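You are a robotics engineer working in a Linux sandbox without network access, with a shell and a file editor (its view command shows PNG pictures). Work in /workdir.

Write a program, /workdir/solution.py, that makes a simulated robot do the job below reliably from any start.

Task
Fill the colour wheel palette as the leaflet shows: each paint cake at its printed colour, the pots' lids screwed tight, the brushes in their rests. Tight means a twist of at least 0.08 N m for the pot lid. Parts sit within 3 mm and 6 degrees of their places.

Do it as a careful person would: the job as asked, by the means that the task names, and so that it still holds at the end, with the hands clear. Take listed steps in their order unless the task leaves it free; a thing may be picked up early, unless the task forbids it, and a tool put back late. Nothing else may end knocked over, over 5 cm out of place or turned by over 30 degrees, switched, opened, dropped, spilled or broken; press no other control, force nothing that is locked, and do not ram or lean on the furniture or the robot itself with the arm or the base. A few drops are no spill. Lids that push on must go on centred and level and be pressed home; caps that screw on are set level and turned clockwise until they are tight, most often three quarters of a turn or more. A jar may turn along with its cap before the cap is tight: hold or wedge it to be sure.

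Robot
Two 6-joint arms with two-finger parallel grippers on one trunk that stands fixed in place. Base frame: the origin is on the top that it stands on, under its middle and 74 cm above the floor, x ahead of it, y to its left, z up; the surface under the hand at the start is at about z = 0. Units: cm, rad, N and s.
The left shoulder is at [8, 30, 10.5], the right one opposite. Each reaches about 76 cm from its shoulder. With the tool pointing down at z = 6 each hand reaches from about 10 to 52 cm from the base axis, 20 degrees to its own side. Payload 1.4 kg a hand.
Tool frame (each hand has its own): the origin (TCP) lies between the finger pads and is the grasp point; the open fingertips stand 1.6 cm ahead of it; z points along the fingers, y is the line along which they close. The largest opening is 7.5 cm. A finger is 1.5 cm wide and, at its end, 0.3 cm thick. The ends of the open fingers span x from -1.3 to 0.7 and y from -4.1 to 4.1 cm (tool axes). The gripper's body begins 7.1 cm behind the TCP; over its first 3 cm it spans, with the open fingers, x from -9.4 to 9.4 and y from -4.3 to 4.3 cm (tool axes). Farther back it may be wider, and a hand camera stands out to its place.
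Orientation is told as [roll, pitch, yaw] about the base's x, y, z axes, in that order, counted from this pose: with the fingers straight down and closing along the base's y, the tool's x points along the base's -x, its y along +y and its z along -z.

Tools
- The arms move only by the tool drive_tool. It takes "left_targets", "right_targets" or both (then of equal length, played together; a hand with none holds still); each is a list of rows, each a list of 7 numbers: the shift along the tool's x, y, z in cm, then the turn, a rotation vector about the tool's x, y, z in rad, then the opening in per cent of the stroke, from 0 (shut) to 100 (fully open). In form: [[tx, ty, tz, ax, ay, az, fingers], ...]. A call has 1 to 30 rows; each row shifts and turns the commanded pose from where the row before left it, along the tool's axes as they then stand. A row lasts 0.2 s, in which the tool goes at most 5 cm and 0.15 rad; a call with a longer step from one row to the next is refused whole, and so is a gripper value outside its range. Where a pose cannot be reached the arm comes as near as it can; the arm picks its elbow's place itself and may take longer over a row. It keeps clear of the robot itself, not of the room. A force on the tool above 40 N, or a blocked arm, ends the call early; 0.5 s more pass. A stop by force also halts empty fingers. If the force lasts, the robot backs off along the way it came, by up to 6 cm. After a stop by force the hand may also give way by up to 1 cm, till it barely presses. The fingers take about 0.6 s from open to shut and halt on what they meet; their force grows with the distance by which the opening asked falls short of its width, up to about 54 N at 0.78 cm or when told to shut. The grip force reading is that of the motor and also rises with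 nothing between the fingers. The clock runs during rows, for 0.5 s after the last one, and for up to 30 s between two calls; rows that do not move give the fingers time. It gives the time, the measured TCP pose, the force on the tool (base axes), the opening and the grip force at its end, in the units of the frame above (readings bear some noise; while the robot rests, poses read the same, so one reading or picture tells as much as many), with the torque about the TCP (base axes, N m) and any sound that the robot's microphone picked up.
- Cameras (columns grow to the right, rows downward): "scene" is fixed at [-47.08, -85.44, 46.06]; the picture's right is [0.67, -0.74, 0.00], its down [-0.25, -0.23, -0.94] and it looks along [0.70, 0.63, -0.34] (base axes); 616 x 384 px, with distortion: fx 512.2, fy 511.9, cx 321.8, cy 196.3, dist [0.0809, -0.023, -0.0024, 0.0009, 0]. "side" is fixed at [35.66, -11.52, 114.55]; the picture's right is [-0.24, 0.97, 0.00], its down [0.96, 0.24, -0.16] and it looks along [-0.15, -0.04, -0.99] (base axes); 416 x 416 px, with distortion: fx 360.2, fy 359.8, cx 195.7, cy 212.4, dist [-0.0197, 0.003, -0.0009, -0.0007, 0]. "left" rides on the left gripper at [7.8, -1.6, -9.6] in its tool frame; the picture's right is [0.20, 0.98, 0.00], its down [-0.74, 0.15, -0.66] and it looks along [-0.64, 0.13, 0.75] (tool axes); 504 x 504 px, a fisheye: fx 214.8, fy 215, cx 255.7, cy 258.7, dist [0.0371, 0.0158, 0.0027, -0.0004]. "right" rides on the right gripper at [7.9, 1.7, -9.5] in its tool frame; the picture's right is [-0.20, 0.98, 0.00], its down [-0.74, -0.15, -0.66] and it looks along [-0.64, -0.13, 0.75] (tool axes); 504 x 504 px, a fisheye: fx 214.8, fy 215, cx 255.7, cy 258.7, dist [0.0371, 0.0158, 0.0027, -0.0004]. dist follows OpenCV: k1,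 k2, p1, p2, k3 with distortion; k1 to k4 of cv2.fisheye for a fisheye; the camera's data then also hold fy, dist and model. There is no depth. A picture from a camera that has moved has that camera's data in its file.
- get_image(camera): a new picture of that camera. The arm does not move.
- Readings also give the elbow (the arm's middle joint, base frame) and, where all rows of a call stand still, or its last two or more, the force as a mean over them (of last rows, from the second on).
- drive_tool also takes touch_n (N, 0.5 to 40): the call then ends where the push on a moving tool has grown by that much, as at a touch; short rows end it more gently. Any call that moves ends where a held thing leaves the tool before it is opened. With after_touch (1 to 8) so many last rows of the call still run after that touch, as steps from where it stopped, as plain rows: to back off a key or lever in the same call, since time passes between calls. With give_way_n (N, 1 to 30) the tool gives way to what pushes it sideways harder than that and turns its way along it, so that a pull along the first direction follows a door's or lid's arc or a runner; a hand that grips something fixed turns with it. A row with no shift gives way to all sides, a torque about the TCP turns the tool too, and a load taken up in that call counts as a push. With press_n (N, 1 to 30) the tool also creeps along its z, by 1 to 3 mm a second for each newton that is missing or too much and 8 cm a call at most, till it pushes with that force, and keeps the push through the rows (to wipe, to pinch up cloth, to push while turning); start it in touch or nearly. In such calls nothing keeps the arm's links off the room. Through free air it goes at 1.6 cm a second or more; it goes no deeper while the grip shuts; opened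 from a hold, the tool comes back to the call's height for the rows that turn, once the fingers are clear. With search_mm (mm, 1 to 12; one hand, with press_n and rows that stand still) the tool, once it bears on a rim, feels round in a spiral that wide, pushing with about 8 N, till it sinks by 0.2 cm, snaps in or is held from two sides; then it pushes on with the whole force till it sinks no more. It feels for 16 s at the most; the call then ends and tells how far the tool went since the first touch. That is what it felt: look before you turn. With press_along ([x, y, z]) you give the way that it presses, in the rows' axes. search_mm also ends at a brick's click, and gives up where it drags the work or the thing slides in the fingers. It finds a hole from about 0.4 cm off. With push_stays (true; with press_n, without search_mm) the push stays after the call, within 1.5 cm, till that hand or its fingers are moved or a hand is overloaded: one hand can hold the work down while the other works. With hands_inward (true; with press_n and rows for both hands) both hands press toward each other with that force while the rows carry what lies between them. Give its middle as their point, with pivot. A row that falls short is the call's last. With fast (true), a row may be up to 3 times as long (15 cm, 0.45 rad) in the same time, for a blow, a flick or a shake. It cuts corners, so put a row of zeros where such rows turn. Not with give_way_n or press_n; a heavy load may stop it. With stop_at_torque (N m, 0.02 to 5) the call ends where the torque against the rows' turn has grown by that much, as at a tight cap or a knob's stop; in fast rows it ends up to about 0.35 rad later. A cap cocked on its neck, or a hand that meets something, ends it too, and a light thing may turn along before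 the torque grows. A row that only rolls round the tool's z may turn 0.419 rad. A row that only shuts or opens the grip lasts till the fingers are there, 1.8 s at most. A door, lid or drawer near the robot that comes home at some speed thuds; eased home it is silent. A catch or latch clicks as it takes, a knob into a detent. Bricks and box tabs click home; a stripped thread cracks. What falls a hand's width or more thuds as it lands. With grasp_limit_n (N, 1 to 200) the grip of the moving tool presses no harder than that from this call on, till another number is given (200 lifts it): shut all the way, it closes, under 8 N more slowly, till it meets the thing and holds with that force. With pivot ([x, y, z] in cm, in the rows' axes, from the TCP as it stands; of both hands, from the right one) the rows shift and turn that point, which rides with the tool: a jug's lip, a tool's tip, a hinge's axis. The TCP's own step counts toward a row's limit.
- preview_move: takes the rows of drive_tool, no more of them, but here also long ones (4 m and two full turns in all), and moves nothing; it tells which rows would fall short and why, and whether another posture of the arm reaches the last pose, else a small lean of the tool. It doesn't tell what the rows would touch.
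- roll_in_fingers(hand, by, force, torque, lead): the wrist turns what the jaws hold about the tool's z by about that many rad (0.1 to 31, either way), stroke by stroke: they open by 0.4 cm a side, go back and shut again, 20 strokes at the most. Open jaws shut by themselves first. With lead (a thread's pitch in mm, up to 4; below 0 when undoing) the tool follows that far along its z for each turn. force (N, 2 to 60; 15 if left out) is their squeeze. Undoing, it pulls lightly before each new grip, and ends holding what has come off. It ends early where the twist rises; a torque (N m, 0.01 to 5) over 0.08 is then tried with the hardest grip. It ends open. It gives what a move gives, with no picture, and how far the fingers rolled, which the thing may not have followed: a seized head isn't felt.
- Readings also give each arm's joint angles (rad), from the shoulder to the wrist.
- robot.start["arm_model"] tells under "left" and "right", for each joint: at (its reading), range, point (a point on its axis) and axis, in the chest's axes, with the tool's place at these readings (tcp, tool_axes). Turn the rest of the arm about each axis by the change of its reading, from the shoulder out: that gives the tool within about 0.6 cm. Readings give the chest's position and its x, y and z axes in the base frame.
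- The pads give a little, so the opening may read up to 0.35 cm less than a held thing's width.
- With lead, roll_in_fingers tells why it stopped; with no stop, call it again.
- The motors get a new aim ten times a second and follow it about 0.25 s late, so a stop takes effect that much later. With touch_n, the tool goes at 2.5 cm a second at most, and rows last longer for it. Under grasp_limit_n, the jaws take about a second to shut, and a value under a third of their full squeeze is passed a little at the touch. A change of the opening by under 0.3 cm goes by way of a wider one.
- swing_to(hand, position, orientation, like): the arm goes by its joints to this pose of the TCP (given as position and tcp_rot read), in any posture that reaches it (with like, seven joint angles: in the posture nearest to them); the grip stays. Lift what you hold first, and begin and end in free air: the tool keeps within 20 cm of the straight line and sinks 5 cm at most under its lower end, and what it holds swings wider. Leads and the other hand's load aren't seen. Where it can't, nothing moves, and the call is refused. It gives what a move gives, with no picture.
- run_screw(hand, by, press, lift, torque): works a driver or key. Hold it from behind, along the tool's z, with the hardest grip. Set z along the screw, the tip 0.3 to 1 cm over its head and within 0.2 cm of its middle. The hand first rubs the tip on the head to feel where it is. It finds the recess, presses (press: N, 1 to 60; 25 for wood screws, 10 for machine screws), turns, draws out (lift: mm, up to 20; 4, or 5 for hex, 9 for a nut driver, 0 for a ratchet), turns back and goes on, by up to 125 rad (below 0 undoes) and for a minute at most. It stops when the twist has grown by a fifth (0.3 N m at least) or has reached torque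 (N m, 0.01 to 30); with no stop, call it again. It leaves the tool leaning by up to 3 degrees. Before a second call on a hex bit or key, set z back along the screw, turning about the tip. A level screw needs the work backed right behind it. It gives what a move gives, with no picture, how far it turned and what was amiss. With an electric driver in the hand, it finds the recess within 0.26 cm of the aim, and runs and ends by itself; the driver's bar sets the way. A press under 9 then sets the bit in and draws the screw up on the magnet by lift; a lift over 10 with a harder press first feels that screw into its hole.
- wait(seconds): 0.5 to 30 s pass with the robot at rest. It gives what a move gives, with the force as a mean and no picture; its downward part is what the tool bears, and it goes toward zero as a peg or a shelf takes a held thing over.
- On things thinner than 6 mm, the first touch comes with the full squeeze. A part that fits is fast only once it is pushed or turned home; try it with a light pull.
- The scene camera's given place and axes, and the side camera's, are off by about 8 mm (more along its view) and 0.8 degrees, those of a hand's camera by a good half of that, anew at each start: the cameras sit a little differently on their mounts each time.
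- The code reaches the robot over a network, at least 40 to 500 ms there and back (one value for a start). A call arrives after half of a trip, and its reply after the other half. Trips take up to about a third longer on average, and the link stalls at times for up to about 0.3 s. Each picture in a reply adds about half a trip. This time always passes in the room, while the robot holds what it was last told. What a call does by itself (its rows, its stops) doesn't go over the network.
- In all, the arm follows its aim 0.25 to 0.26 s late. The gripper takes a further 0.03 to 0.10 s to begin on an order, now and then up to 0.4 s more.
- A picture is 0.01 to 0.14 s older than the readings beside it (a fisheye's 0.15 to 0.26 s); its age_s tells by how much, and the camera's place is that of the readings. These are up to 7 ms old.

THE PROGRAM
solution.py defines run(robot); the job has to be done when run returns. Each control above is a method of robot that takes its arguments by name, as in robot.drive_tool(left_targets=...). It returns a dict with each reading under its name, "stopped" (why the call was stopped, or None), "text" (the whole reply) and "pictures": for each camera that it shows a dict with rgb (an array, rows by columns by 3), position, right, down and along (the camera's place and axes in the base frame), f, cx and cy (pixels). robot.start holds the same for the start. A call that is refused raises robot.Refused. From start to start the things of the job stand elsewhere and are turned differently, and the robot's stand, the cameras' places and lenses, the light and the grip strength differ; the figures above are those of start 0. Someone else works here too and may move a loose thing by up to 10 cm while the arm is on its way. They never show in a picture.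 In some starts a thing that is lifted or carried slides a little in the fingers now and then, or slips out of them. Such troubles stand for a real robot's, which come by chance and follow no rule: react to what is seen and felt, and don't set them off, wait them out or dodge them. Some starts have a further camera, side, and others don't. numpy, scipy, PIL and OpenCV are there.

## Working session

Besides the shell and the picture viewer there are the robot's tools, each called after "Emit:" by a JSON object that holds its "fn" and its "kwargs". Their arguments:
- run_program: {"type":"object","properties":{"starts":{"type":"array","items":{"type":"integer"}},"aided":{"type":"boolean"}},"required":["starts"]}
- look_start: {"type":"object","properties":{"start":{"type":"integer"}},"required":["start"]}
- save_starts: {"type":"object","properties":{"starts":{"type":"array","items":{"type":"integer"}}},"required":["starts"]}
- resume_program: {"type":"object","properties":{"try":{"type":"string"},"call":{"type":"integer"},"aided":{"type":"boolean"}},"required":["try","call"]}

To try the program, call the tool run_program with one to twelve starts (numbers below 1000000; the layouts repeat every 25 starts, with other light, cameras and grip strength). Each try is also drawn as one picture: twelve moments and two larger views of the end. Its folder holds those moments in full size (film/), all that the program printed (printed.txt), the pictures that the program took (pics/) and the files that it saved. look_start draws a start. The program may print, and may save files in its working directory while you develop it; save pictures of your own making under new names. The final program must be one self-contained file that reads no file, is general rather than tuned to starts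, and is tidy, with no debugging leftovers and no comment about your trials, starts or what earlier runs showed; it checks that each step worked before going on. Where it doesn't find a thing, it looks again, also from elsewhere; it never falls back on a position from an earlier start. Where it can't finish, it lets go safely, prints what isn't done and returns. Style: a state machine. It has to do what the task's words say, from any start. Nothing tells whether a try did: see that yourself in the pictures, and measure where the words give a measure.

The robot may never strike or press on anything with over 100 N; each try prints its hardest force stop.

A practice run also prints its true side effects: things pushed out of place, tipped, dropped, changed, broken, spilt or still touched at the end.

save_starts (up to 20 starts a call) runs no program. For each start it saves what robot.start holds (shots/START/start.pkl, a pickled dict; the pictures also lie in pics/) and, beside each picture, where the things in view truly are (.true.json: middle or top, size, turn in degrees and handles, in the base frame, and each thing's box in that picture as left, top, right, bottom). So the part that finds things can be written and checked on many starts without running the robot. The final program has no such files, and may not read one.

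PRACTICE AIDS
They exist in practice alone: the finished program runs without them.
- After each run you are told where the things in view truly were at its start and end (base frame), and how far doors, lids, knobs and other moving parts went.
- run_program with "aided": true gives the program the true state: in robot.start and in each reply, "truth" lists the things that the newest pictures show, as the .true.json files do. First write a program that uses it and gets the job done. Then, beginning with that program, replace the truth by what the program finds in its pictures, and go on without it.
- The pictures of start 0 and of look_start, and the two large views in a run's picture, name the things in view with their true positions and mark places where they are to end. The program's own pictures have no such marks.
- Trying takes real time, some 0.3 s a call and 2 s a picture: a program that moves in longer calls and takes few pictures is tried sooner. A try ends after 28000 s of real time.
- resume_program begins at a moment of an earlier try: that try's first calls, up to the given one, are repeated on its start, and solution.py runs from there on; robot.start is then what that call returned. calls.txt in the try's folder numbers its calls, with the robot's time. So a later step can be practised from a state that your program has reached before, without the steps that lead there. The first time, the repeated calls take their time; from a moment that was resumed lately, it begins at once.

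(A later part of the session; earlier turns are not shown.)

Emit:
{"fn": "run_program", "kwargs": {"starts": [302,327,300,301,304,308,310,319,322,323,317,315], "aided": true}}

```text
start 302: the program ran to its end; ended at 966 s after 506 calls; force stops 0; side effects: none; picture: runs/021_start302/film.png
truly, at the start (base frame, cm): colour wheel palette middle [34.4, -18.4, 1.3], turned -43.0 degrees; yellow paint cake middle [19.6, 10.8, 0.9], turned -26.0 degrees; orange paint cake middle [15.9, -4.0, 0.9], turned -48.0 degrees; red paint cake middle [43.6, -42.9, 0.9], turned 143.0 degrees; pink paint cake middle [2.5, 16.5, 0.9], turned -139.0 degrees; purple paint cake middle [-10.8, 1.7, 0.9], turned 10.0 degrees; blue paint cake middle [6.9, -7.0, 0.9], turned 42.0 degrees; teal paint cake middle [39.0, -48.5, 0.9], turned -141.0 degrees; green paint cake middle [49.8, -59.4, 0.9], turned -120.0 degrees; white paint cake middle [19.8, 1.5, 0.9], turned -49.0 degrees; black paint cake middle [10.1, 14.5, 0.9], turned 28.0 degrees; brown paint cake middle [8.8, 2.9, 0.9], turned -63.0 degrees; grey paint cake middle [10.4, -12.6, 0.9], turned 164.0 degrees; mixing dish middle [-2.7, -14.8, 1.0], turned 177.0 degrees; water pot middle [50.7, -37.1, 2.5], turned -10.0 degrees; water pot middle [53.1, -47.9, 2.5], turned -59.0 degrees
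truly, at the end (base frame, cm): colour wheel palette middle [34.4, -18.4, 1.3], turned -43.0 degrees; yellow paint cake middle [37.1, -8.2, 2.1], turned -110.0 degrees; orange paint cake middle [39.3, -13.1, 2.1], turned -109.0 degrees; red paint cake middle [37.5, -18.2, 2.1], turned -157.0 degrees; pink paint cake middle [32.4, -20.6, 2.1], turned 161.0 degrees; purple paint cake middle [27.3, -18.7, 2.1], turned 137.0 degrees; blue paint cake middle [25.0, -13.6, 2.1], turned 99.0 degrees; teal paint cake middle [26.9, -8.5, 2.1], turned -76.0 degrees; green paint cake middle [31.8, -6.2, 2.1], turned -71.0 degrees; white paint cake middle [31.8, -1.0, 2.1], turned -108.0 degrees; black paint cake middle [44.7, -12.9, 2.1], turned -84.0 degrees; brown paint cake middle [32.7, -25.8, 2.1], turned -83.0 degrees; grey paint cake middle [19.7, -13.9, 2.1], turned -168.0 degrees; mixing dish middle [32.2, -13.4, 2.2], turned 76.0 degrees; water pot middle [50.7, -37.1, 2.5], turned -10.0 degrees; water pot middle [46.1, -53.1, 2.5], turned -56.0 degrees
pink: the left arm fell short: out of reach
sponge: it does not go into its place
not done: sponge, brush, brush, pot, pot, lid, lid
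real 1708 cpu 145 calls 506 pics 113

start 327: the program ran to its end; ended at 1551 s after 902 calls; force stops 0; side effects: none; picture: runs/021_start327/film.png
truly, at the start (base frame, cm): colour wheel palette middle [34.4, -18.4, 1.3], turned -43.0 degrees; yellow paint cake middle [19.6, 10.8, 0.9], turned -26.0 degrees; orange paint cake middle [15.9, -4.0, 0.9], turned -48.0 degrees; red paint cake middle [43.6, -42.9, 0.9], turned 143.0 degrees; pink paint cake middle [2.5, 16.5, 0.9], turned -139.0 degrees; purple paint cake middle [-10.8, 1.7, 0.9], turned 10.0 degrees; blue paint cake middle [6.9, -7.0, 0.9], turned 42.0 degrees; teal paint cake middle [39.0, -48.5, 0.9], turned -141.0 degrees; green paint cake middle [49.8, -59.4, 0.9], turned -120.0 degrees; white paint cake middle [19.8, 1.5, 0.9], turned -49.0 degrees; black paint cake middle [10.1, 14.5, 0.9], turned 28.0 degrees; brown paint cake middle [8.8, 2.9, 0.9], turned -63.0 degrees; grey paint cake middle [10.4, -12.6, 0.9], turned 164.0 degrees; mixing dish middle [-2.7, -14.8, 1.0], turned 177.0 degrees; water pot middle [50.7, -37.1, 2.5], turned -10.0 degrees; water pot middle [53.1, -47.9, 2.5], turned -59.0 degrees
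truly, at the end (base frame, cm): colour wheel palette middle [34.4, -18.4, 1.3], turned -43.0 degrees; yellow paint cake middle [37.0, -8.1, 2.1], turned -88.0 degrees; orange paint cake middle [39.4, -13.1, 2.1], turned -101.0 degrees; red paint cake middle [37.5, -18.3, 2.1], turned -156.0 degrees; pink paint cake middle [32.5, -20.6, 2.1], turned 173.0 degrees; purple paint cake middle [27.3, -18.7, 2.1], turned -133.0 degrees; blue paint cake middle [25.0, -13.6, 2.1], turned 108.0 degrees; teal paint cake middle [26.9, -8.6, 2.1], turned -72.0 degrees; green paint cake middle [31.9, -6.2, 2.1], turned -64.0 degrees; white paint cake middle [31.8, -0.9, 2.1], turned -109.0 degrees; black paint cake middle [44.6, -12.9, 2.1], turned -75.0 degrees; brown paint cake middle [32.7, -25.8, 2.1], turned -85.0 degrees; grey paint cake middle [19.8, -13.9, 2.1], turned 162.0 degrees; mixing dish middle [32.2, -13.4, 2.2], turned 80.0 degrees; water pot middle [49.8, -19.1, 3.7], turned 46.0 degrees; water pot middle [44.5, -24.8, 3.7], turned 46.0 degrees
looking round: no clear way for the arm
looking round: no clear way for the arm
looking round: no clear way for the arm
pink: the left arm fell short: out of reach
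sponge: it is no longer where it was seen
pot: it slipped out of the fingers
brush: it is no longer in its place
brush: it is no longer in its place
the palette is filled
real 2802 cpu 277 calls 902 pics 188

start 300: the program ran to its end; ended at 971 s after 650 calls; force stops 0; side effects: none; picture: runs/021_start300/film.png
truly, at the start (base frame, cm): colour wheel palette middle [31.7, -18.6, 1.3], turned -88.0 degrees; yellow paint cake middle [44.3, 13.0, 0.9], turned 129.0 degrees; orange paint cake middle [29.4, 6.1, 0.9], turned -100.0 degrees; red paint cake middle [13.3, -38.4, 0.9], turned -7.0 degrees; pink paint cake middle [24.4, 23.9, 0.9], turned 141.0 degrees; purple paint cake middle [15.5, 21.6, 0.9], turned -1.0 degrees; blue paint cake middle [14.9, 11.1, 0.9], turned 111.0 degrees; teal paint cake middle [22.0, -45.0, 0.9], turned 97.0 degrees; green paint cake middle [13.3, -49.4, 0.9], turned 43.0 degrees; white paint cake middle [37.2, 2.8, 0.9], turned -62.0 degrees; black paint cake middle [37.4, 10.0, 0.9], turned 84.0 degrees; brown paint cake middle [23.0, 15.2, 0.9], turned -107.0 degrees; grey paint cake middle [10.5, -4.7, 0.9], turned -102.0 degrees; mixing dish middle [47.2, 4.7, 1.0], turned -122.0 degrees; water pot middle [31.4, -44.6, 2.5], turned -94.0 degrees; water pot middle [34.0, -51.2, 2.5], turned -87.0 degrees
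truly, at the end (base frame, cm): colour wheel palette middle [31.7, -18.6, 1.3], turned -88.0 degrees; yellow paint cake middle [40.9, -13.4, 2.1], turned 82.0 degrees; orange paint cake middle [39.0, -18.4, 2.1], turned -105.0 degrees; red paint cake middle [33.9, -20.8, 2.1], turned 5.0 degrees; pink paint cake middle [28.7, -18.8, 2.1], turned 47.0 degrees; purple paint cake middle [26.6, -13.8, 2.1], turned 37.0 degrees; blue paint cake middle [28.5, -8.7, 2.1], turned 46.0 degrees; teal paint cake middle [33.5, -6.3, 2.1], turned 159.0 degrees; green paint cake middle [38.7, -8.2, 2.1], turned 125.0 degrees; white paint cake middle [42.2, -4.5, 2.1], turned -150.0 degrees; black paint cake middle [42.7, -22.1, 2.1], turned 95.0 degrees; brown paint cake middle [25.2, -22.5, 2.1], turned 177.0 degrees; grey paint cake middle [24.7, -5.1, 2.1], turned -39.0 degrees; mixing dish middle [33.7, -13.6, 2.2], turned -153.0 degrees; water pot middle [34.2, -30.3, 3.7], turned -90.0 degrees; water pot middle [42.0, -30.1, 3.7], turned 91.0 degrees
the palette is filled
real 1888 cpu 95 calls 650 pics 134

start 301: the program ran to its end; ended at 1237 s after 654 calls; force stops 0; side effects: none; picture: runs/021_start301/film.png
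truly, at the start (base frame, cm): colour wheel palette middle [36.3, -18.8, 1.3], turned -89.0 degrees; yellow paint cake middle [34.5, 11.2, 0.9], turned -86.0 degrees; orange paint cake middle [19.2, 5.3, 0.9], turned 122.0 degrees; red paint cake middle [21.3, -46.8, 0.9], turned -77.0 degrees; pink paint cake middle [24.3, 21.6, 0.9], turned -64.0 degrees; purple paint cake middle [11.1, 11.4, 0.9], turned 12.0 degrees; blue paint cake middle [27.9, 2.5, 0.9], turned -66.0 degrees; teal paint cake middle [28.0, -52.4, 0.9], turned 78.0 degrees; green paint cake middle [15.1, -52.2, 0.9], turned -94.0 degrees; white paint cake middle [42.2, 8.9, 0.9], turned -101.0 degrees; black paint cake middle [45.1, 16.4, 0.9], turned -72.0 degrees; brown paint cake middle [23.3, 13.9, 0.9], turned -90.0 degrees; grey paint cake middle [12.3, -9.3, 0.9], turned 69.0 degrees; mixing dish middle [57.1, 15.8, 1.0], turned 159.0 degrees; water pot middle [28.1, -44.4, 2.5], turned -77.0 degrees; water pot middle [12.7, -44.3, 2.5], turned -87.0 degrees
truly, at the end (base frame, cm): colour wheel palette middle [36.3, -18.8, 1.3], turned -89.0 degrees; yellow paint cake middle [45.6, -13.7, 2.1], turned 101.0 degrees; orange paint cake middle [43.6, -18.8, 2.1], turned 58.0 degrees; red paint cake middle [38.6, -21.0, 2.1], turned 15.0 degrees; pink paint cake middle [33.4, -18.9, 2.1], turned -119.0 degrees; purple paint cake middle [31.2, -13.9, 2.1], turned -57.0 degrees; blue paint cake middle [33.3, -8.8, 2.1], turned -94.0 degrees; teal paint cake middle [38.3, -6.6, 2.1], turned 121.0 degrees; green paint cake middle [43.5, -8.7, 2.1], turned -29.0 degrees; white paint cake middle [47.1, -4.9, 2.1], turned -119.0 degrees; black paint cake middle [47.3, -22.5, 2.1], turned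 -114.0 degrees; brown paint cake middle [29.7, -22.7, 2.1], turned -148.0 degrees; grey paint cake middle [29.5, -5.1, 2.1], turned 39.0 degrees; mixing dish middle [38.5, -13.8, 2.2], turned 116.0 degrees; water pot middle [46.5, -30.5, 3.7], turned 91.0 degrees; water pot middle [38.7, -30.6, 3.7], turned -89.0 degrees
pink: it is no longer where it was seen
yellow: the right arm fell short: stopped in row 12 (right hand): the held thing left the tool; the commanded pose is now the measured one
the palette is filled
real 2211 cpu 135 calls 654 pics 133

start 304: the program ran to its end; ended at 1170 s after 622 calls; force stops 0; side effects: none; picture: runs/021_start304/film.png
truly, at the start (base frame, cm): colour wheel palette middle [34.0, -18.0, 1.3], turned -90.0 degrees; yellow paint cake middle [37.8, 12.3, 0.9], turned -67.0 degrees; orange paint cake middle [28.0, 2.6, 0.9], turned 165.0 degrees; red paint cake middle [21.2, -42.8, 0.9], turned 100.0 degrees; pink paint cake middle [26.0, 28.2, 0.9], turned -146.0 degrees; purple paint cake middle [23.2, 21.5, 0.9], turned -72.0 degrees; blue paint cake middle [23.2, 9.6, 0.9], turned -100.0 degrees; teal paint cake middle [25.1, -51.9, 0.9], turned 64.0 degrees; green paint cake middle [25.8, -62.8, 0.9], turned 157.0 degrees; white paint cake middle [39.2, 4.4, 0.9], turned -9.0 degrees; black paint cake middle [48.0, 22.9, 0.9], turned 43.0 degrees; brown paint cake middle [30.7, 13.1, 0.9], turned 69.0 degrees; grey paint cake middle [10.8, 3.0, 0.9], turned -165.0 degrees; mixing dish middle [14.0, 18.7, 1.0], turned 146.0 degrees; water pot middle [29.7, -42.8, 2.5], turned -93.0 degrees; water pot middle [35.3, -51.1, 2.5], turned -97.0 degrees
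truly, at the end (base frame, cm): colour wheel palette middle [34.0, -18.0, 1.3], turned -90.0 degrees; yellow paint cake middle [43.3, -13.0, 2.1], turned -117.0 degrees; orange paint cake middle [41.2, -18.1, 2.1], turned 156.0 degrees; red paint cake middle [36.1, -20.2, 2.1], turned -150.0 degrees; pink paint cake middle [31.1, -18.0, 2.1], turned 121.0 degrees; purple paint cake middle [29.0, -12.9, 2.1], turned -163.0 degrees; blue paint cake middle [31.2, -7.9, 2.1], turned -150.0 degrees; teal paint cake middle [36.1, -5.8, 2.1], turned 116.0 degrees; green paint cake middle [41.2, -7.9, 2.1], turned -156.0 degrees; white paint cake middle [45.0, -4.2, 2.1], turned -27.0 degrees; black paint cake middle [45.0, -21.8, 2.1], turned -7.0 degrees; brown paint cake middle [27.4, -21.8, 2.1], turned 18.0 degrees; grey paint cake middle [27.4, -4.2, 2.1], turned 93.0 degrees; mixing dish middle [36.2, -13.0, 2.2], turned -144.0 degrees; water pot middle [44.0, -29.8, 3.7], turned -1.0 degrees; water pot middle [36.2, -29.8, 3.7], turned -91.0 degrees
the palette is filled
real 2101 cpu 93 calls 622 pics 128

start 308: the program ran to its end; ended at 987 s after 596 calls; force stops 0; side effects: none; picture: runs/021_start308/film.png
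truly, at the start (base frame, cm): colour wheel palette middle [35.2, -23.6, 1.3], turned -90.0 degrees; yellow paint cake middle [46.3, 2.0, 0.9], turned -67.0 degrees; orange paint cake middle [24.2, -2.2, 0.9], turned -103.0 degrees; red paint cake middle [15.7, -45.3, 0.9], turned 65.0 degrees; pink paint cake middle [35.8, 7.1, 0.9], turned -64.0 degrees; purple paint cake middle [12.3, 8.3, 0.9], turned 60.0 degrees; blue paint cake middle [26.2, 14.7, 0.9], turned 12.0 degrees; teal paint cake middle [18.6, -51.4, 0.9], turned 2.0 degrees; green paint cake middle [11.3, -68.8, 0.9], turned 109.0 degrees; white paint cake middle [38.1, -0.1, 0.9], turned -67.0 degrees; black paint cake middle [30.9, 21.8, 0.9], turned 147.0 degrees; brown paint cake middle [18.5, 6.8, 0.9], turned -83.0 degrees; grey paint cake middle [4.8, -9.9, 0.9], turned -121.0 degrees; mixing dish middle [44.8, 10.0, 1.0], turned 127.0 degrees; water pot middle [28.0, -50.2, 2.5], turned -114.0 degrees; water pot middle [28.3, -59.6, 2.5], turned 98.0 degrees
truly, at the end (base frame, cm): colour wheel palette middle [35.2, -23.6, 1.3], turned -90.0 degrees; yellow paint cake middle [44.5, -18.7, 2.1], turned -108.0 degrees; orange paint cake middle [42.4, -23.7, 2.1], turned -151.0 degrees; red paint cake middle [37.4, -25.8, 2.1], turned 173.0 degrees; pink paint cake middle [32.3, -23.8, 2.1], turned -93.0 degrees; purple paint cake middle [30.2, -18.7, 2.1], turned -13.0 degrees; blue paint cake middle [32.3, -13.6, 2.1], turned -48.0 degrees; teal paint cake middle [37.3, -11.4, 2.1], turned 65.0 degrees; green paint cake middle [42.4, -13.5, 2.1], turned 159.0 degrees; white paint cake middle [46.2, -9.8, 2.1], turned -125.0 degrees; black paint cake middle [46.2, -27.4, 2.1], turned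 79.0 degrees; brown paint cake middle [28.5, -27.4, 2.1], turned -140.0 degrees; grey paint cake middle [28.5, -9.9, 2.1], turned -59.0 degrees; mixing dish middle [37.4, -18.6, 2.2], turned 90.0 degrees; water pot middle [45.3, -35.5, 3.7], turned 0.0 degrees; water pot middle [37.5, -35.5, 3.7], turned -180.0 degrees
the palette is filled
real 1860 cpu 82 calls 596 pics 123

start 310: the program ran to its end; ended at 990 s after 670 calls; force stops 0; side effects: none; picture: runs/021_start310/film.png
truly, at the start (base frame, cm): colour wheel palette middle [34.0, -8.0, 1.3], turned -90.0 degrees; yellow paint cake middle [36.7, 20.2, 0.9], turned -151.0 degrees; orange paint cake middle [29.9, 14.0, 0.9], turned -99.0 degrees; red paint cake middle [10.2, -17.6, 0.9], turned -79.0 degrees; pink paint cake middle [30.8, 27.8, 0.9], turned 43.0 degrees; purple paint cake middle [21.1, 28.1, 0.9], turned 163.0 degrees; blue paint cake middle [11.3, 13.3, 0.9], turned -57.0 degrees; teal paint cake middle [16.3, -30.8, 0.9], turned 170.0 degrees; green paint cake middle [21.2, -36.7, 0.9], turned 76.0 degrees; white paint cake middle [38.3, 12.3, 0.9], turned -1.0 degrees; black paint cake middle [40.4, 34.0, 0.9], turned 11.0 degrees; brown paint cake middle [29.2, 20.4, 0.9], turned -119.0 degrees; grey paint cake middle [19.1, 12.6, 0.9], turned 41.0 degrees; mixing dish middle [45.0, 18.3, 1.0], turned -100.0 degrees; water pot middle [30.4, -28.9, 2.5], turned 66.0 degrees; water pot middle [30.1, -39.7, 2.5], turned -100.0 degrees
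truly, at the end (base frame, cm): colour wheel palette middle [34.0, -8.0, 1.3], turned -90.0 degrees; yellow paint cake middle [43.5, -3.0, 2.1], turned 164.0 degrees; orange paint cake middle [41.3, -8.1, 2.1], turned -31.0 degrees; red paint cake middle [36.2, -10.2, 2.1], turned -150.0 degrees; pink paint cake middle [31.1, -8.1, 2.1], turned 1.0 degrees; purple paint cake middle [29.0, -2.9, 2.1], turned 74.0 degrees; blue paint cake middle [31.0, 2.1, 2.1], turned -80.0 degrees; teal paint cake middle [36.1, 4.2, 2.1], turned -161.0 degrees; green paint cake middle [41.3, 2.1, 2.1], turned -59.0 degrees; white paint cake middle [44.9, 5.8, 2.1], turned -28.0 degrees; black paint cake middle [45.1, -11.8, 2.1], turned -47.0 degrees; brown paint cake middle [27.4, -11.7, 2.1], turned -140.0 degrees; grey paint cake middle [27.4, 5.7, 2.1], turned 71.0 degrees; mixing dish middle [36.2, -3.0, 2.2], turned -124.0 degrees; water pot middle [36.2, -19.8, 3.7], turned 89.0 degrees; water pot middle [44.0, -19.8, 3.7], turned -1.0 degrees
sponge: it is no longer where it was seen
the palette is filled
real 1919 cpu 101 calls 670 pics 137

start 319: the program ran to its end; ended at 1128 s after 615 calls; force stops 0; side effects: none; picture: runs/021_start319/film.png
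truly, at the start (base frame, cm): colour wheel palette middle [35.2, -17.6, 1.3], turned -94.0 degrees; yellow paint cake middle [45.3, 3.9, 0.9], turned -81.0 degrees; orange paint cake middle [39.9, 10.5, 0.9], turned -72.0 degrees; red paint cake middle [20.7, -49.4, 0.9], turned 94.0 degrees; pink paint cake middle [27.4, 17.4, 0.9], turned -78.0 degrees; purple paint cake middle [8.2, 7.0, 0.9], turned 9.0 degrees; blue paint cake middle [22.9, 8.0, 0.9], turned -86.0 degrees; teal paint cake middle [15.4, -40.6, 0.9], turned 179.0 degrees; green paint cake middle [33.3, -65.5, 0.9], turned -122.0 degrees; white paint cake middle [32.3, 5.6, 0.9], turned 93.0 degrees; black paint cake middle [41.9, 19.1, 0.9], turned 42.0 degrees; brown paint cake middle [14.7, -0.1, 0.9], turned -87.0 degrees; grey paint cake middle [16.1, 11.4, 0.9], turned -151.0 degrees; mixing dish middle [21.1, 27.4, 1.0], turned 43.0 degrees; water pot middle [25.1, -40.4, 2.5], turned -99.0 degrees; water pot middle [27.6, -51.6, 2.5], turned -103.0 degrees
truly, at the end (base frame, cm): colour wheel palette middle [35.2, -17.6, 1.3], turned -94.0 degrees; yellow paint cake middle [44.9, -13.4, 2.1], turned -103.0 degrees; orange paint cake middle [42.4, -18.3, 2.1], turned -86.0 degrees; red paint cake middle [37.2, -20.1, 2.1], turned 148.0 degrees; pink paint cake middle [32.2, -17.6, 2.1], turned -123.0 degrees; purple paint cake middle [30.5, -12.3, 2.1], turned 26.0 degrees; blue paint cake middle [33.1, -7.4, 2.1], turned -152.0 degrees; teal paint cake middle [38.3, -5.7, 2.1], turned -142.0 degrees; green paint cake middle [43.2, -8.1, 2.1], turned -94.0 degrees; white paint cake middle [47.2, -4.7, 2.1], turned 43.0 degrees; black paint cake middle [45.9, -22.3, 2.1], turned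 38.0 degrees; brown paint cake middle [28.3, -21.0, 2.1], turned -153.0 degrees; grey paint cake middle [29.5, -3.4, 2.1], turned 143.0 degrees; mixing dish middle [37.7, -12.8, 2.2], turned -67.0 degrees; water pot middle [36.5, -29.6, 3.7], turned -96.0 degrees; water pot middle [44.3, -30.1, 3.7], turned -5.0 degrees
the palette is filled
real 2043 cpu 80 calls 615 pics 129

start 322: the program ran to its end; ended at 1019 s after 641 calls; force stops 0; side effects: none; picture: runs/021_start322/film.png
truly, at the start (base frame, cm): colour wheel palette middle [32.7, -19.4, 1.3], turned -88.0 degrees; yellow paint cake middle [45.5, 15.1, 0.9], turned -10.0 degrees; orange paint cake middle [27.9, 1.6, 0.9], turned 30.0 degrees; red paint cake middle [22.7, -42.1, 0.9], turned 149.0 degrees; pink paint cake middle [28.1, 20.4, 0.9], turned -85.0 degrees; purple paint cake middle [15.0, 23.3, 0.9], turned 85.0 degrees; blue paint cake middle [21.4, 13.6, 0.9], turned -99.0 degrees; teal paint cake middle [6.1, -42.4, 0.9], turned -147.0 degrees; green paint cake middle [33.1, -65.6, 0.9], turned -84.0 degrees; white paint cake middle [40.8, 7.3, 0.9], turned 130.0 degrees; black paint cake middle [37.4, 15.1, 0.9], turned -99.0 degrees; brown paint cake middle [34.1, 4.5, 0.9], turned -176.0 degrees; grey paint cake middle [28.9, 10.6, 0.9], turned -11.0 degrees; mixing dish middle [40.0, 27.6, 1.0], turned -171.0 degrees; water pot middle [30.7, -45.1, 2.5], turned -86.0 degrees; water pot middle [22.1, -53.4, 2.5], turned 164.0 degrees
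truly, at the end (base frame, cm): colour wheel palette middle [32.7, -19.4, 1.3], turned -88.0 degrees; yellow paint cake middle [41.9, -14.1, 2.1], turned -40.0 degrees; orange paint cake middle [39.9, -19.3, 2.1], turned -7.0 degrees; red paint cake middle [35.0, -21.6, 2.1], turned -101.0 degrees; pink paint cake middle [29.8, -19.6, 2.1], turned -136.0 degrees; purple paint cake middle [27.5, -14.6, 2.1], turned 126.0 degrees; blue paint cake middle [29.4, -9.5, 2.1], turned -149.0 degrees; teal paint cake middle [34.5, -7.1, 2.1], turned -97.0 degrees; green paint cake middle [39.6, -9.2, 2.1], turned -43.0 degrees; white paint cake middle [43.3, -5.2, 2.1], turned 62.0 degrees; black paint cake middle [43.7, -22.9, 2.1], turned -141.0 degrees; brown paint cake middle [26.1, -23.4, 2.1], turned 132.0 degrees; grey paint cake middle [25.7, -5.8, 2.1], turned 9.0 degrees; mixing dish middle [34.7, -14.3, 2.2], turned 132.0 degrees; water pot middle [43.0, -30.9, 3.7], turned 0.0 degrees; water pot middle [35.2, -31.2, 3.7], turned -179.0 degrees
the palette is filled
real 1920 cpu 78 calls 641 pics 128

start 323: the program ran to its end; ended at 1032 s after 647 calls; force stops 0; side effects: none; picture: runs/021_start323/film.png
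truly, at the start (base frame, cm): colour wheel palette middle [35.7, -8.8, 1.3], turned -91.0 degrees; yellow paint cake middle [39.3, 21.4, 0.9], turned -69.0 degrees; orange paint cake middle [23.5, 13.7, 0.9], turned -111.0 degrees; red paint cake middle [21.7, -34.1, 0.9], turned -64.0 degrees; pink paint cake middle [28.1, 37.8, 0.9], turned -73.0 degrees; purple paint cake middle [14.8, 40.0, 0.9], turned -175.0 degrees; blue paint cake middle [17.4, 21.1, 0.9], turned 167.0 degrees; teal paint cake middle [26.2, -43.4, 0.9], turned 36.0 degrees; green paint cake middle [20.8, -58.6, 0.9], turned 37.0 degrees; white paint cake middle [29.8, 14.4, 0.9], turned -69.0 degrees; black paint cake middle [42.4, 32.7, 0.9], turned -142.0 degrees; brown paint cake middle [30.1, 23.3, 0.9], turned 175.0 degrees; grey paint cake middle [13.6, 3.0, 0.9], turned -65.0 degrees; mixing dish middle [49.2, 18.4, 1.0], turned -173.0 degrees; water pot middle [27.9, -29.7, 2.5], turned -90.0 degrees; water pot middle [32.8, -56.8, 2.5], turned 67.0 degrees
truly, at the end (base frame, cm): colour wheel palette middle [35.7, -8.8, 1.3], turned -91.0 degrees; yellow paint cake middle [45.1, -3.9, 2.1], turned -111.0 degrees; orange paint cake middle [42.9, -9.1, 2.1], turned -143.0 degrees; red paint cake middle [37.8, -11.1, 2.1], turned 40.0 degrees; pink paint cake middle [32.7, -8.9, 2.1], turned -152.0 degrees; purple paint cake middle [30.7, -3.8, 2.1], turned 52.0 degrees; blue paint cake middle [32.9, 1.4, 2.1], turned 136.0 degrees; teal paint cake middle [38.0, 3.3, 2.1], turned 84.0 degrees; green paint cake middle [43.1, 1.2, 2.1], turned 106.0 degrees; white paint cake middle [46.9, 4.8, 2.1], turned -94.0 degrees; black paint cake middle [46.6, -12.7, 2.1], turned 162.0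 degrees; brown paint cake middle [29.0, -12.5, 2.1], turned 146.0 degrees; grey paint cake middle [29.3, 5.1, 2.1], turned -11.0 degrees; mixing dish middle [38.0, -3.9, 2.2], turned 156.0 degrees; water pot middle [37.7, -20.7, 3.7], turned 178.0 degrees; water pot middle [45.5, -20.8, 3.7], turned 178.0 degrees
the palette is filled
real 1960 cpu 99 calls 647 pics 134

start 317: the program ran to its end; ended at 1225 s after 643 calls; force stops 0; side effects: none; picture: runs/021_start317/film.png
truly, at the start (base frame, cm): colour wheel palette middle [27.7, -25.6, 1.3], turned -95.0 degrees; yellow paint cake middle [37.9, 9.0, 0.9], turned -40.0 degrees; orange paint cake middle [23.0, 0.3, 0.9], turned -17.0 degrees; red paint cake middle [5.0, -47.4, 0.9], turned -109.0 degrees; pink paint cake middle [28.5, 23.9, 0.9], turned -136.0 degrees; purple paint cake middle [7.4, 8.6, 0.9], turned -66.0 degrees; blue paint cake middle [10.4, 1.9, 0.9], turned -73.0 degrees; teal paint cake middle [8.6, -60.8, 0.9], turned -63.0 degrees; green paint cake middle [14.4, -71.7, 0.9], turned 43.0 degrees; white paint cake middle [39.7, -1.6, 0.9], turned -11.0 degrees; black paint cake middle [46.0, 9.4, 0.9], turned 52.0 degrees; brown paint cake middle [27.9, 11.4, 0.9], turned -104.0 degrees; grey paint cake middle [16.5, -2.5, 0.9], turned -84.0 degrees; mixing dish middle [0.0, -12.6, 1.0], turned 174.0 degrees; water pot middle [22.9, -48.6, 2.5], turned -71.0 degrees; water pot middle [22.1, -58.5, 2.5], turned -77.0 degrees
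truly, at the end (base frame, cm): colour wheel palette middle [27.7, -25.6, 1.3], turned -95.0 degrees; yellow paint cake middle [37.4, -21.3, 2.1], turned -97.0 degrees; orange paint cake middle [34.9, -26.2, 2.1], turned -75.0 degrees; red paint cake middle [29.7, -27.9, 2.1], turned 51.0 degrees; pink paint cake middle [24.8, -25.4, 2.1], turned 161.0 degrees; purple paint cake middle [23.0, -20.2, 2.1], turned -175.0 degrees; blue paint cake middle [25.6, -15.3, 2.1], turned -38.0 degrees; teal paint cake middle [30.8, -13.5, 2.1], turned 11.0 degrees; green paint cake middle [35.7, -16.1, 2.1], turned 91.0 degrees; white paint cake middle [39.7, -12.7, 2.1], turned -95.0 degrees; black paint cake middle [38.3, -30.2, 2.1], turned 18.0 degrees; brown paint cake middle [20.8, -28.8, 2.1], turned -104.0 degrees; grey paint cake middle [22.2, -11.3, 2.1], turned -140.0 degrees; mixing dish middle [30.2, -20.8, 2.2], turned -2.0 degrees; water pot middle [36.8, -38.2, 3.7], turned 85.0 degrees; water pot middle [28.9, -37.5, 3.7], turned -6.0 degrees
pot: it is no longer where it was seen
the palette is filled
real 2192 cpu 106 calls 643 pics 129

start 315: the program ran to its end; ended at 1114 s after 657 calls; force stops 0; side effects: none; picture: runs/021_start315/film.png
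truly, at the start (base frame, cm): colour wheel palette middle [28.5, -23.0, 1.3], turned -89.0 degrees; yellow paint cake middle [39.5, 2.2, 0.9], turned -156.0 degrees; orange paint cake middle [21.7, 0.2, 0.9], turned -73.0 degrees; red paint cake middle [6.3, -41.9, 0.9], turned 5.0 degrees; pink paint cake middle [29.5, 13.1, 0.9], turned -34.0 degrees; purple paint cake middle [4.0, 11.3, 0.9], turned 23.0 degrees; blue paint cake middle [16.3, 11.3, 0.9], turned -73.0 degrees; teal paint cake middle [-2.1, -36.4, 0.9], turned 76.0 degrees; green paint cake middle [6.3, -56.8, 0.9], turned 83.0 degrees; white paint cake middle [27.6, -2.0, 0.9], turned -88.0 degrees; black paint cake middle [46.8, 16.7, 0.9], turned -118.0 degrees; brown paint cake middle [23.1, 6.5, 0.9], turned -92.0 degrees; grey paint cake middle [9.8, -8.9, 0.9], turned -39.0 degrees; mixing dish middle [23.3, 20.3, 1.0], turned 91.0 degrees; water pot middle [23.6, -48.8, 2.5], turned 27.0 degrees; water pot middle [16.1, -56.7, 2.5], turned -23.0 degrees
truly, at the end (base frame, cm): colour wheel palette middle [28.5, -23.0, 1.3], turned -89.0 degrees; yellow paint cake middle [37.8, -18.0, 2.1], turned 101.0 degrees; orange paint cake middle [35.7, -23.1, 2.1], turned -102.0 degrees; red paint cake middle [30.6, -25.2, 2.1], turned 153.0 degrees; pink paint cake middle [25.6, -23.2, 2.1], turned -106.0 degrees; purple paint cake middle [23.4, -18.1, 2.1], turned 21.0 degrees; blue paint cake middle [25.5, -13.0, 2.1], turned -145.0 degrees; teal paint cake middle [30.5, -10.9, 2.1], turned 171.0 degrees; green paint cake middle [35.7, -12.9, 2.1], turned 152.0 degrees; white paint cake middle [39.4, -9.2, 2.1], turned -180.0 degrees; black paint cake middle [39.5, -26.8, 2.1], turned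 -162.0 degrees; brown paint cake middle [21.8, -26.9, 2.1], turned -93.0 degrees; grey paint cake middle [21.8, -9.4, 2.1], turned -68.0 degrees; mixing dish middle [30.6, -18.0, 2.2], turned 113.0 degrees; water pot middle [38.5, -34.7, 3.7], turned -179.0 degrees; water pot middle [30.8, -34.8, 3.7], turned 89.0 degrees
looking round: no clear way for the arm
looking round: no clear way for the arm
the palette is filled
real 2104 cpu 148 calls 657 pics 138
```

```bash
cd /workdir; awk '/drag sponge/{p=1} p' runs/021_start302/trace.txt | grep -vE "settle|load" | awk '/drag |plan|!!|rethink|set_down|inspect|choose|finish|insert|recover|search|opening/' | cut -c1-170 | tail -70; echo; for r in 327 315; do grep -B3 -A3 "no clear way" runs/021_start$r/trace.txt | cut -c1-150; done
```

```text
356 713    drag sponge right 11.6 [-1.719 -1.149  0.   ] [ 0.923 -0.092 -0.375] [ 80.323 -37.419   1.075]
360 725 drag sponge right
366 739 choose_part sponge right
366 739    drag sponge right 9.0 [-2.079 -1.389  0.   ] [ 0.884 -0.108 -0.454] [ 78.183 -38.864   1.075]
369 744 drag sponge right
375 757 choose_part sponge right
375 757    drag sponge right 7.7 [-2.079 -1.389  0.   ] [ 0.882 -0.128 -0.454] [ 75.201 -40.056   1.075]
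378 761 drag sponge right
383 773 choose_part sponge right
383 773    drag sponge right 3.5 [-2.452 -0.488  0.   ] [ 0.816 -0.144 -0.559] [ 72.465 -41.743   1.075]
386 778 drag sponge right
390 788 choose_part sponge right
390 788    plan sponge right final True cost 7.7 pitch 45 [ 69.45  -42.626   1.075] 
393 793 choose_part sponge right
393 793    plan sponge right final True cost 8.7 pitch 50 [ 71.101 -42.327   1.075] 
402 807    opening 5.12 [ 0.     0.053  0.25  -0.    -0.    -0.   ]
417 830 insert sponge right
437 858 insert sponge right
448 872 insert sponge right
468 899 insert sponge right
483 919 insert sponge right
485 924    !! Setback('it does not go into its place') 
485 924 recover sponge right
486 925 rethink sponge right
488 931 set_down sponge right
492 937 inspect sponge right
504 957 finish sponge right

92 198 search None left
95 205 choose_part None left
95 205 search None left
95 205    !! Setback('no clear way for the arm') 
95 205 recover None left
96 217 choose_part None left
96 217 search None left
102 252 choose_part None left
102 252 search None left
102 252    !! Setback('no clear way for the arm') 
102 252 recover None left
103 263 choose_part None left
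103 263 search None left
103 263    !! Setback('no clear way for the arm') 
103 263 recover None left
104 273 choose_part None left
104 273 search None left
198 359 search None left
202 372 choose_part None left
202 372 search None left
202 372    !! Setback('no clear way for the arm') 
202 372 recover None left
203 386 choose_part None left
203 386 search None left
203 386    !! Setback('no clear way for the arm') 
203 386 recover None left
204 402 choose_part None left
204 402 search None left
```

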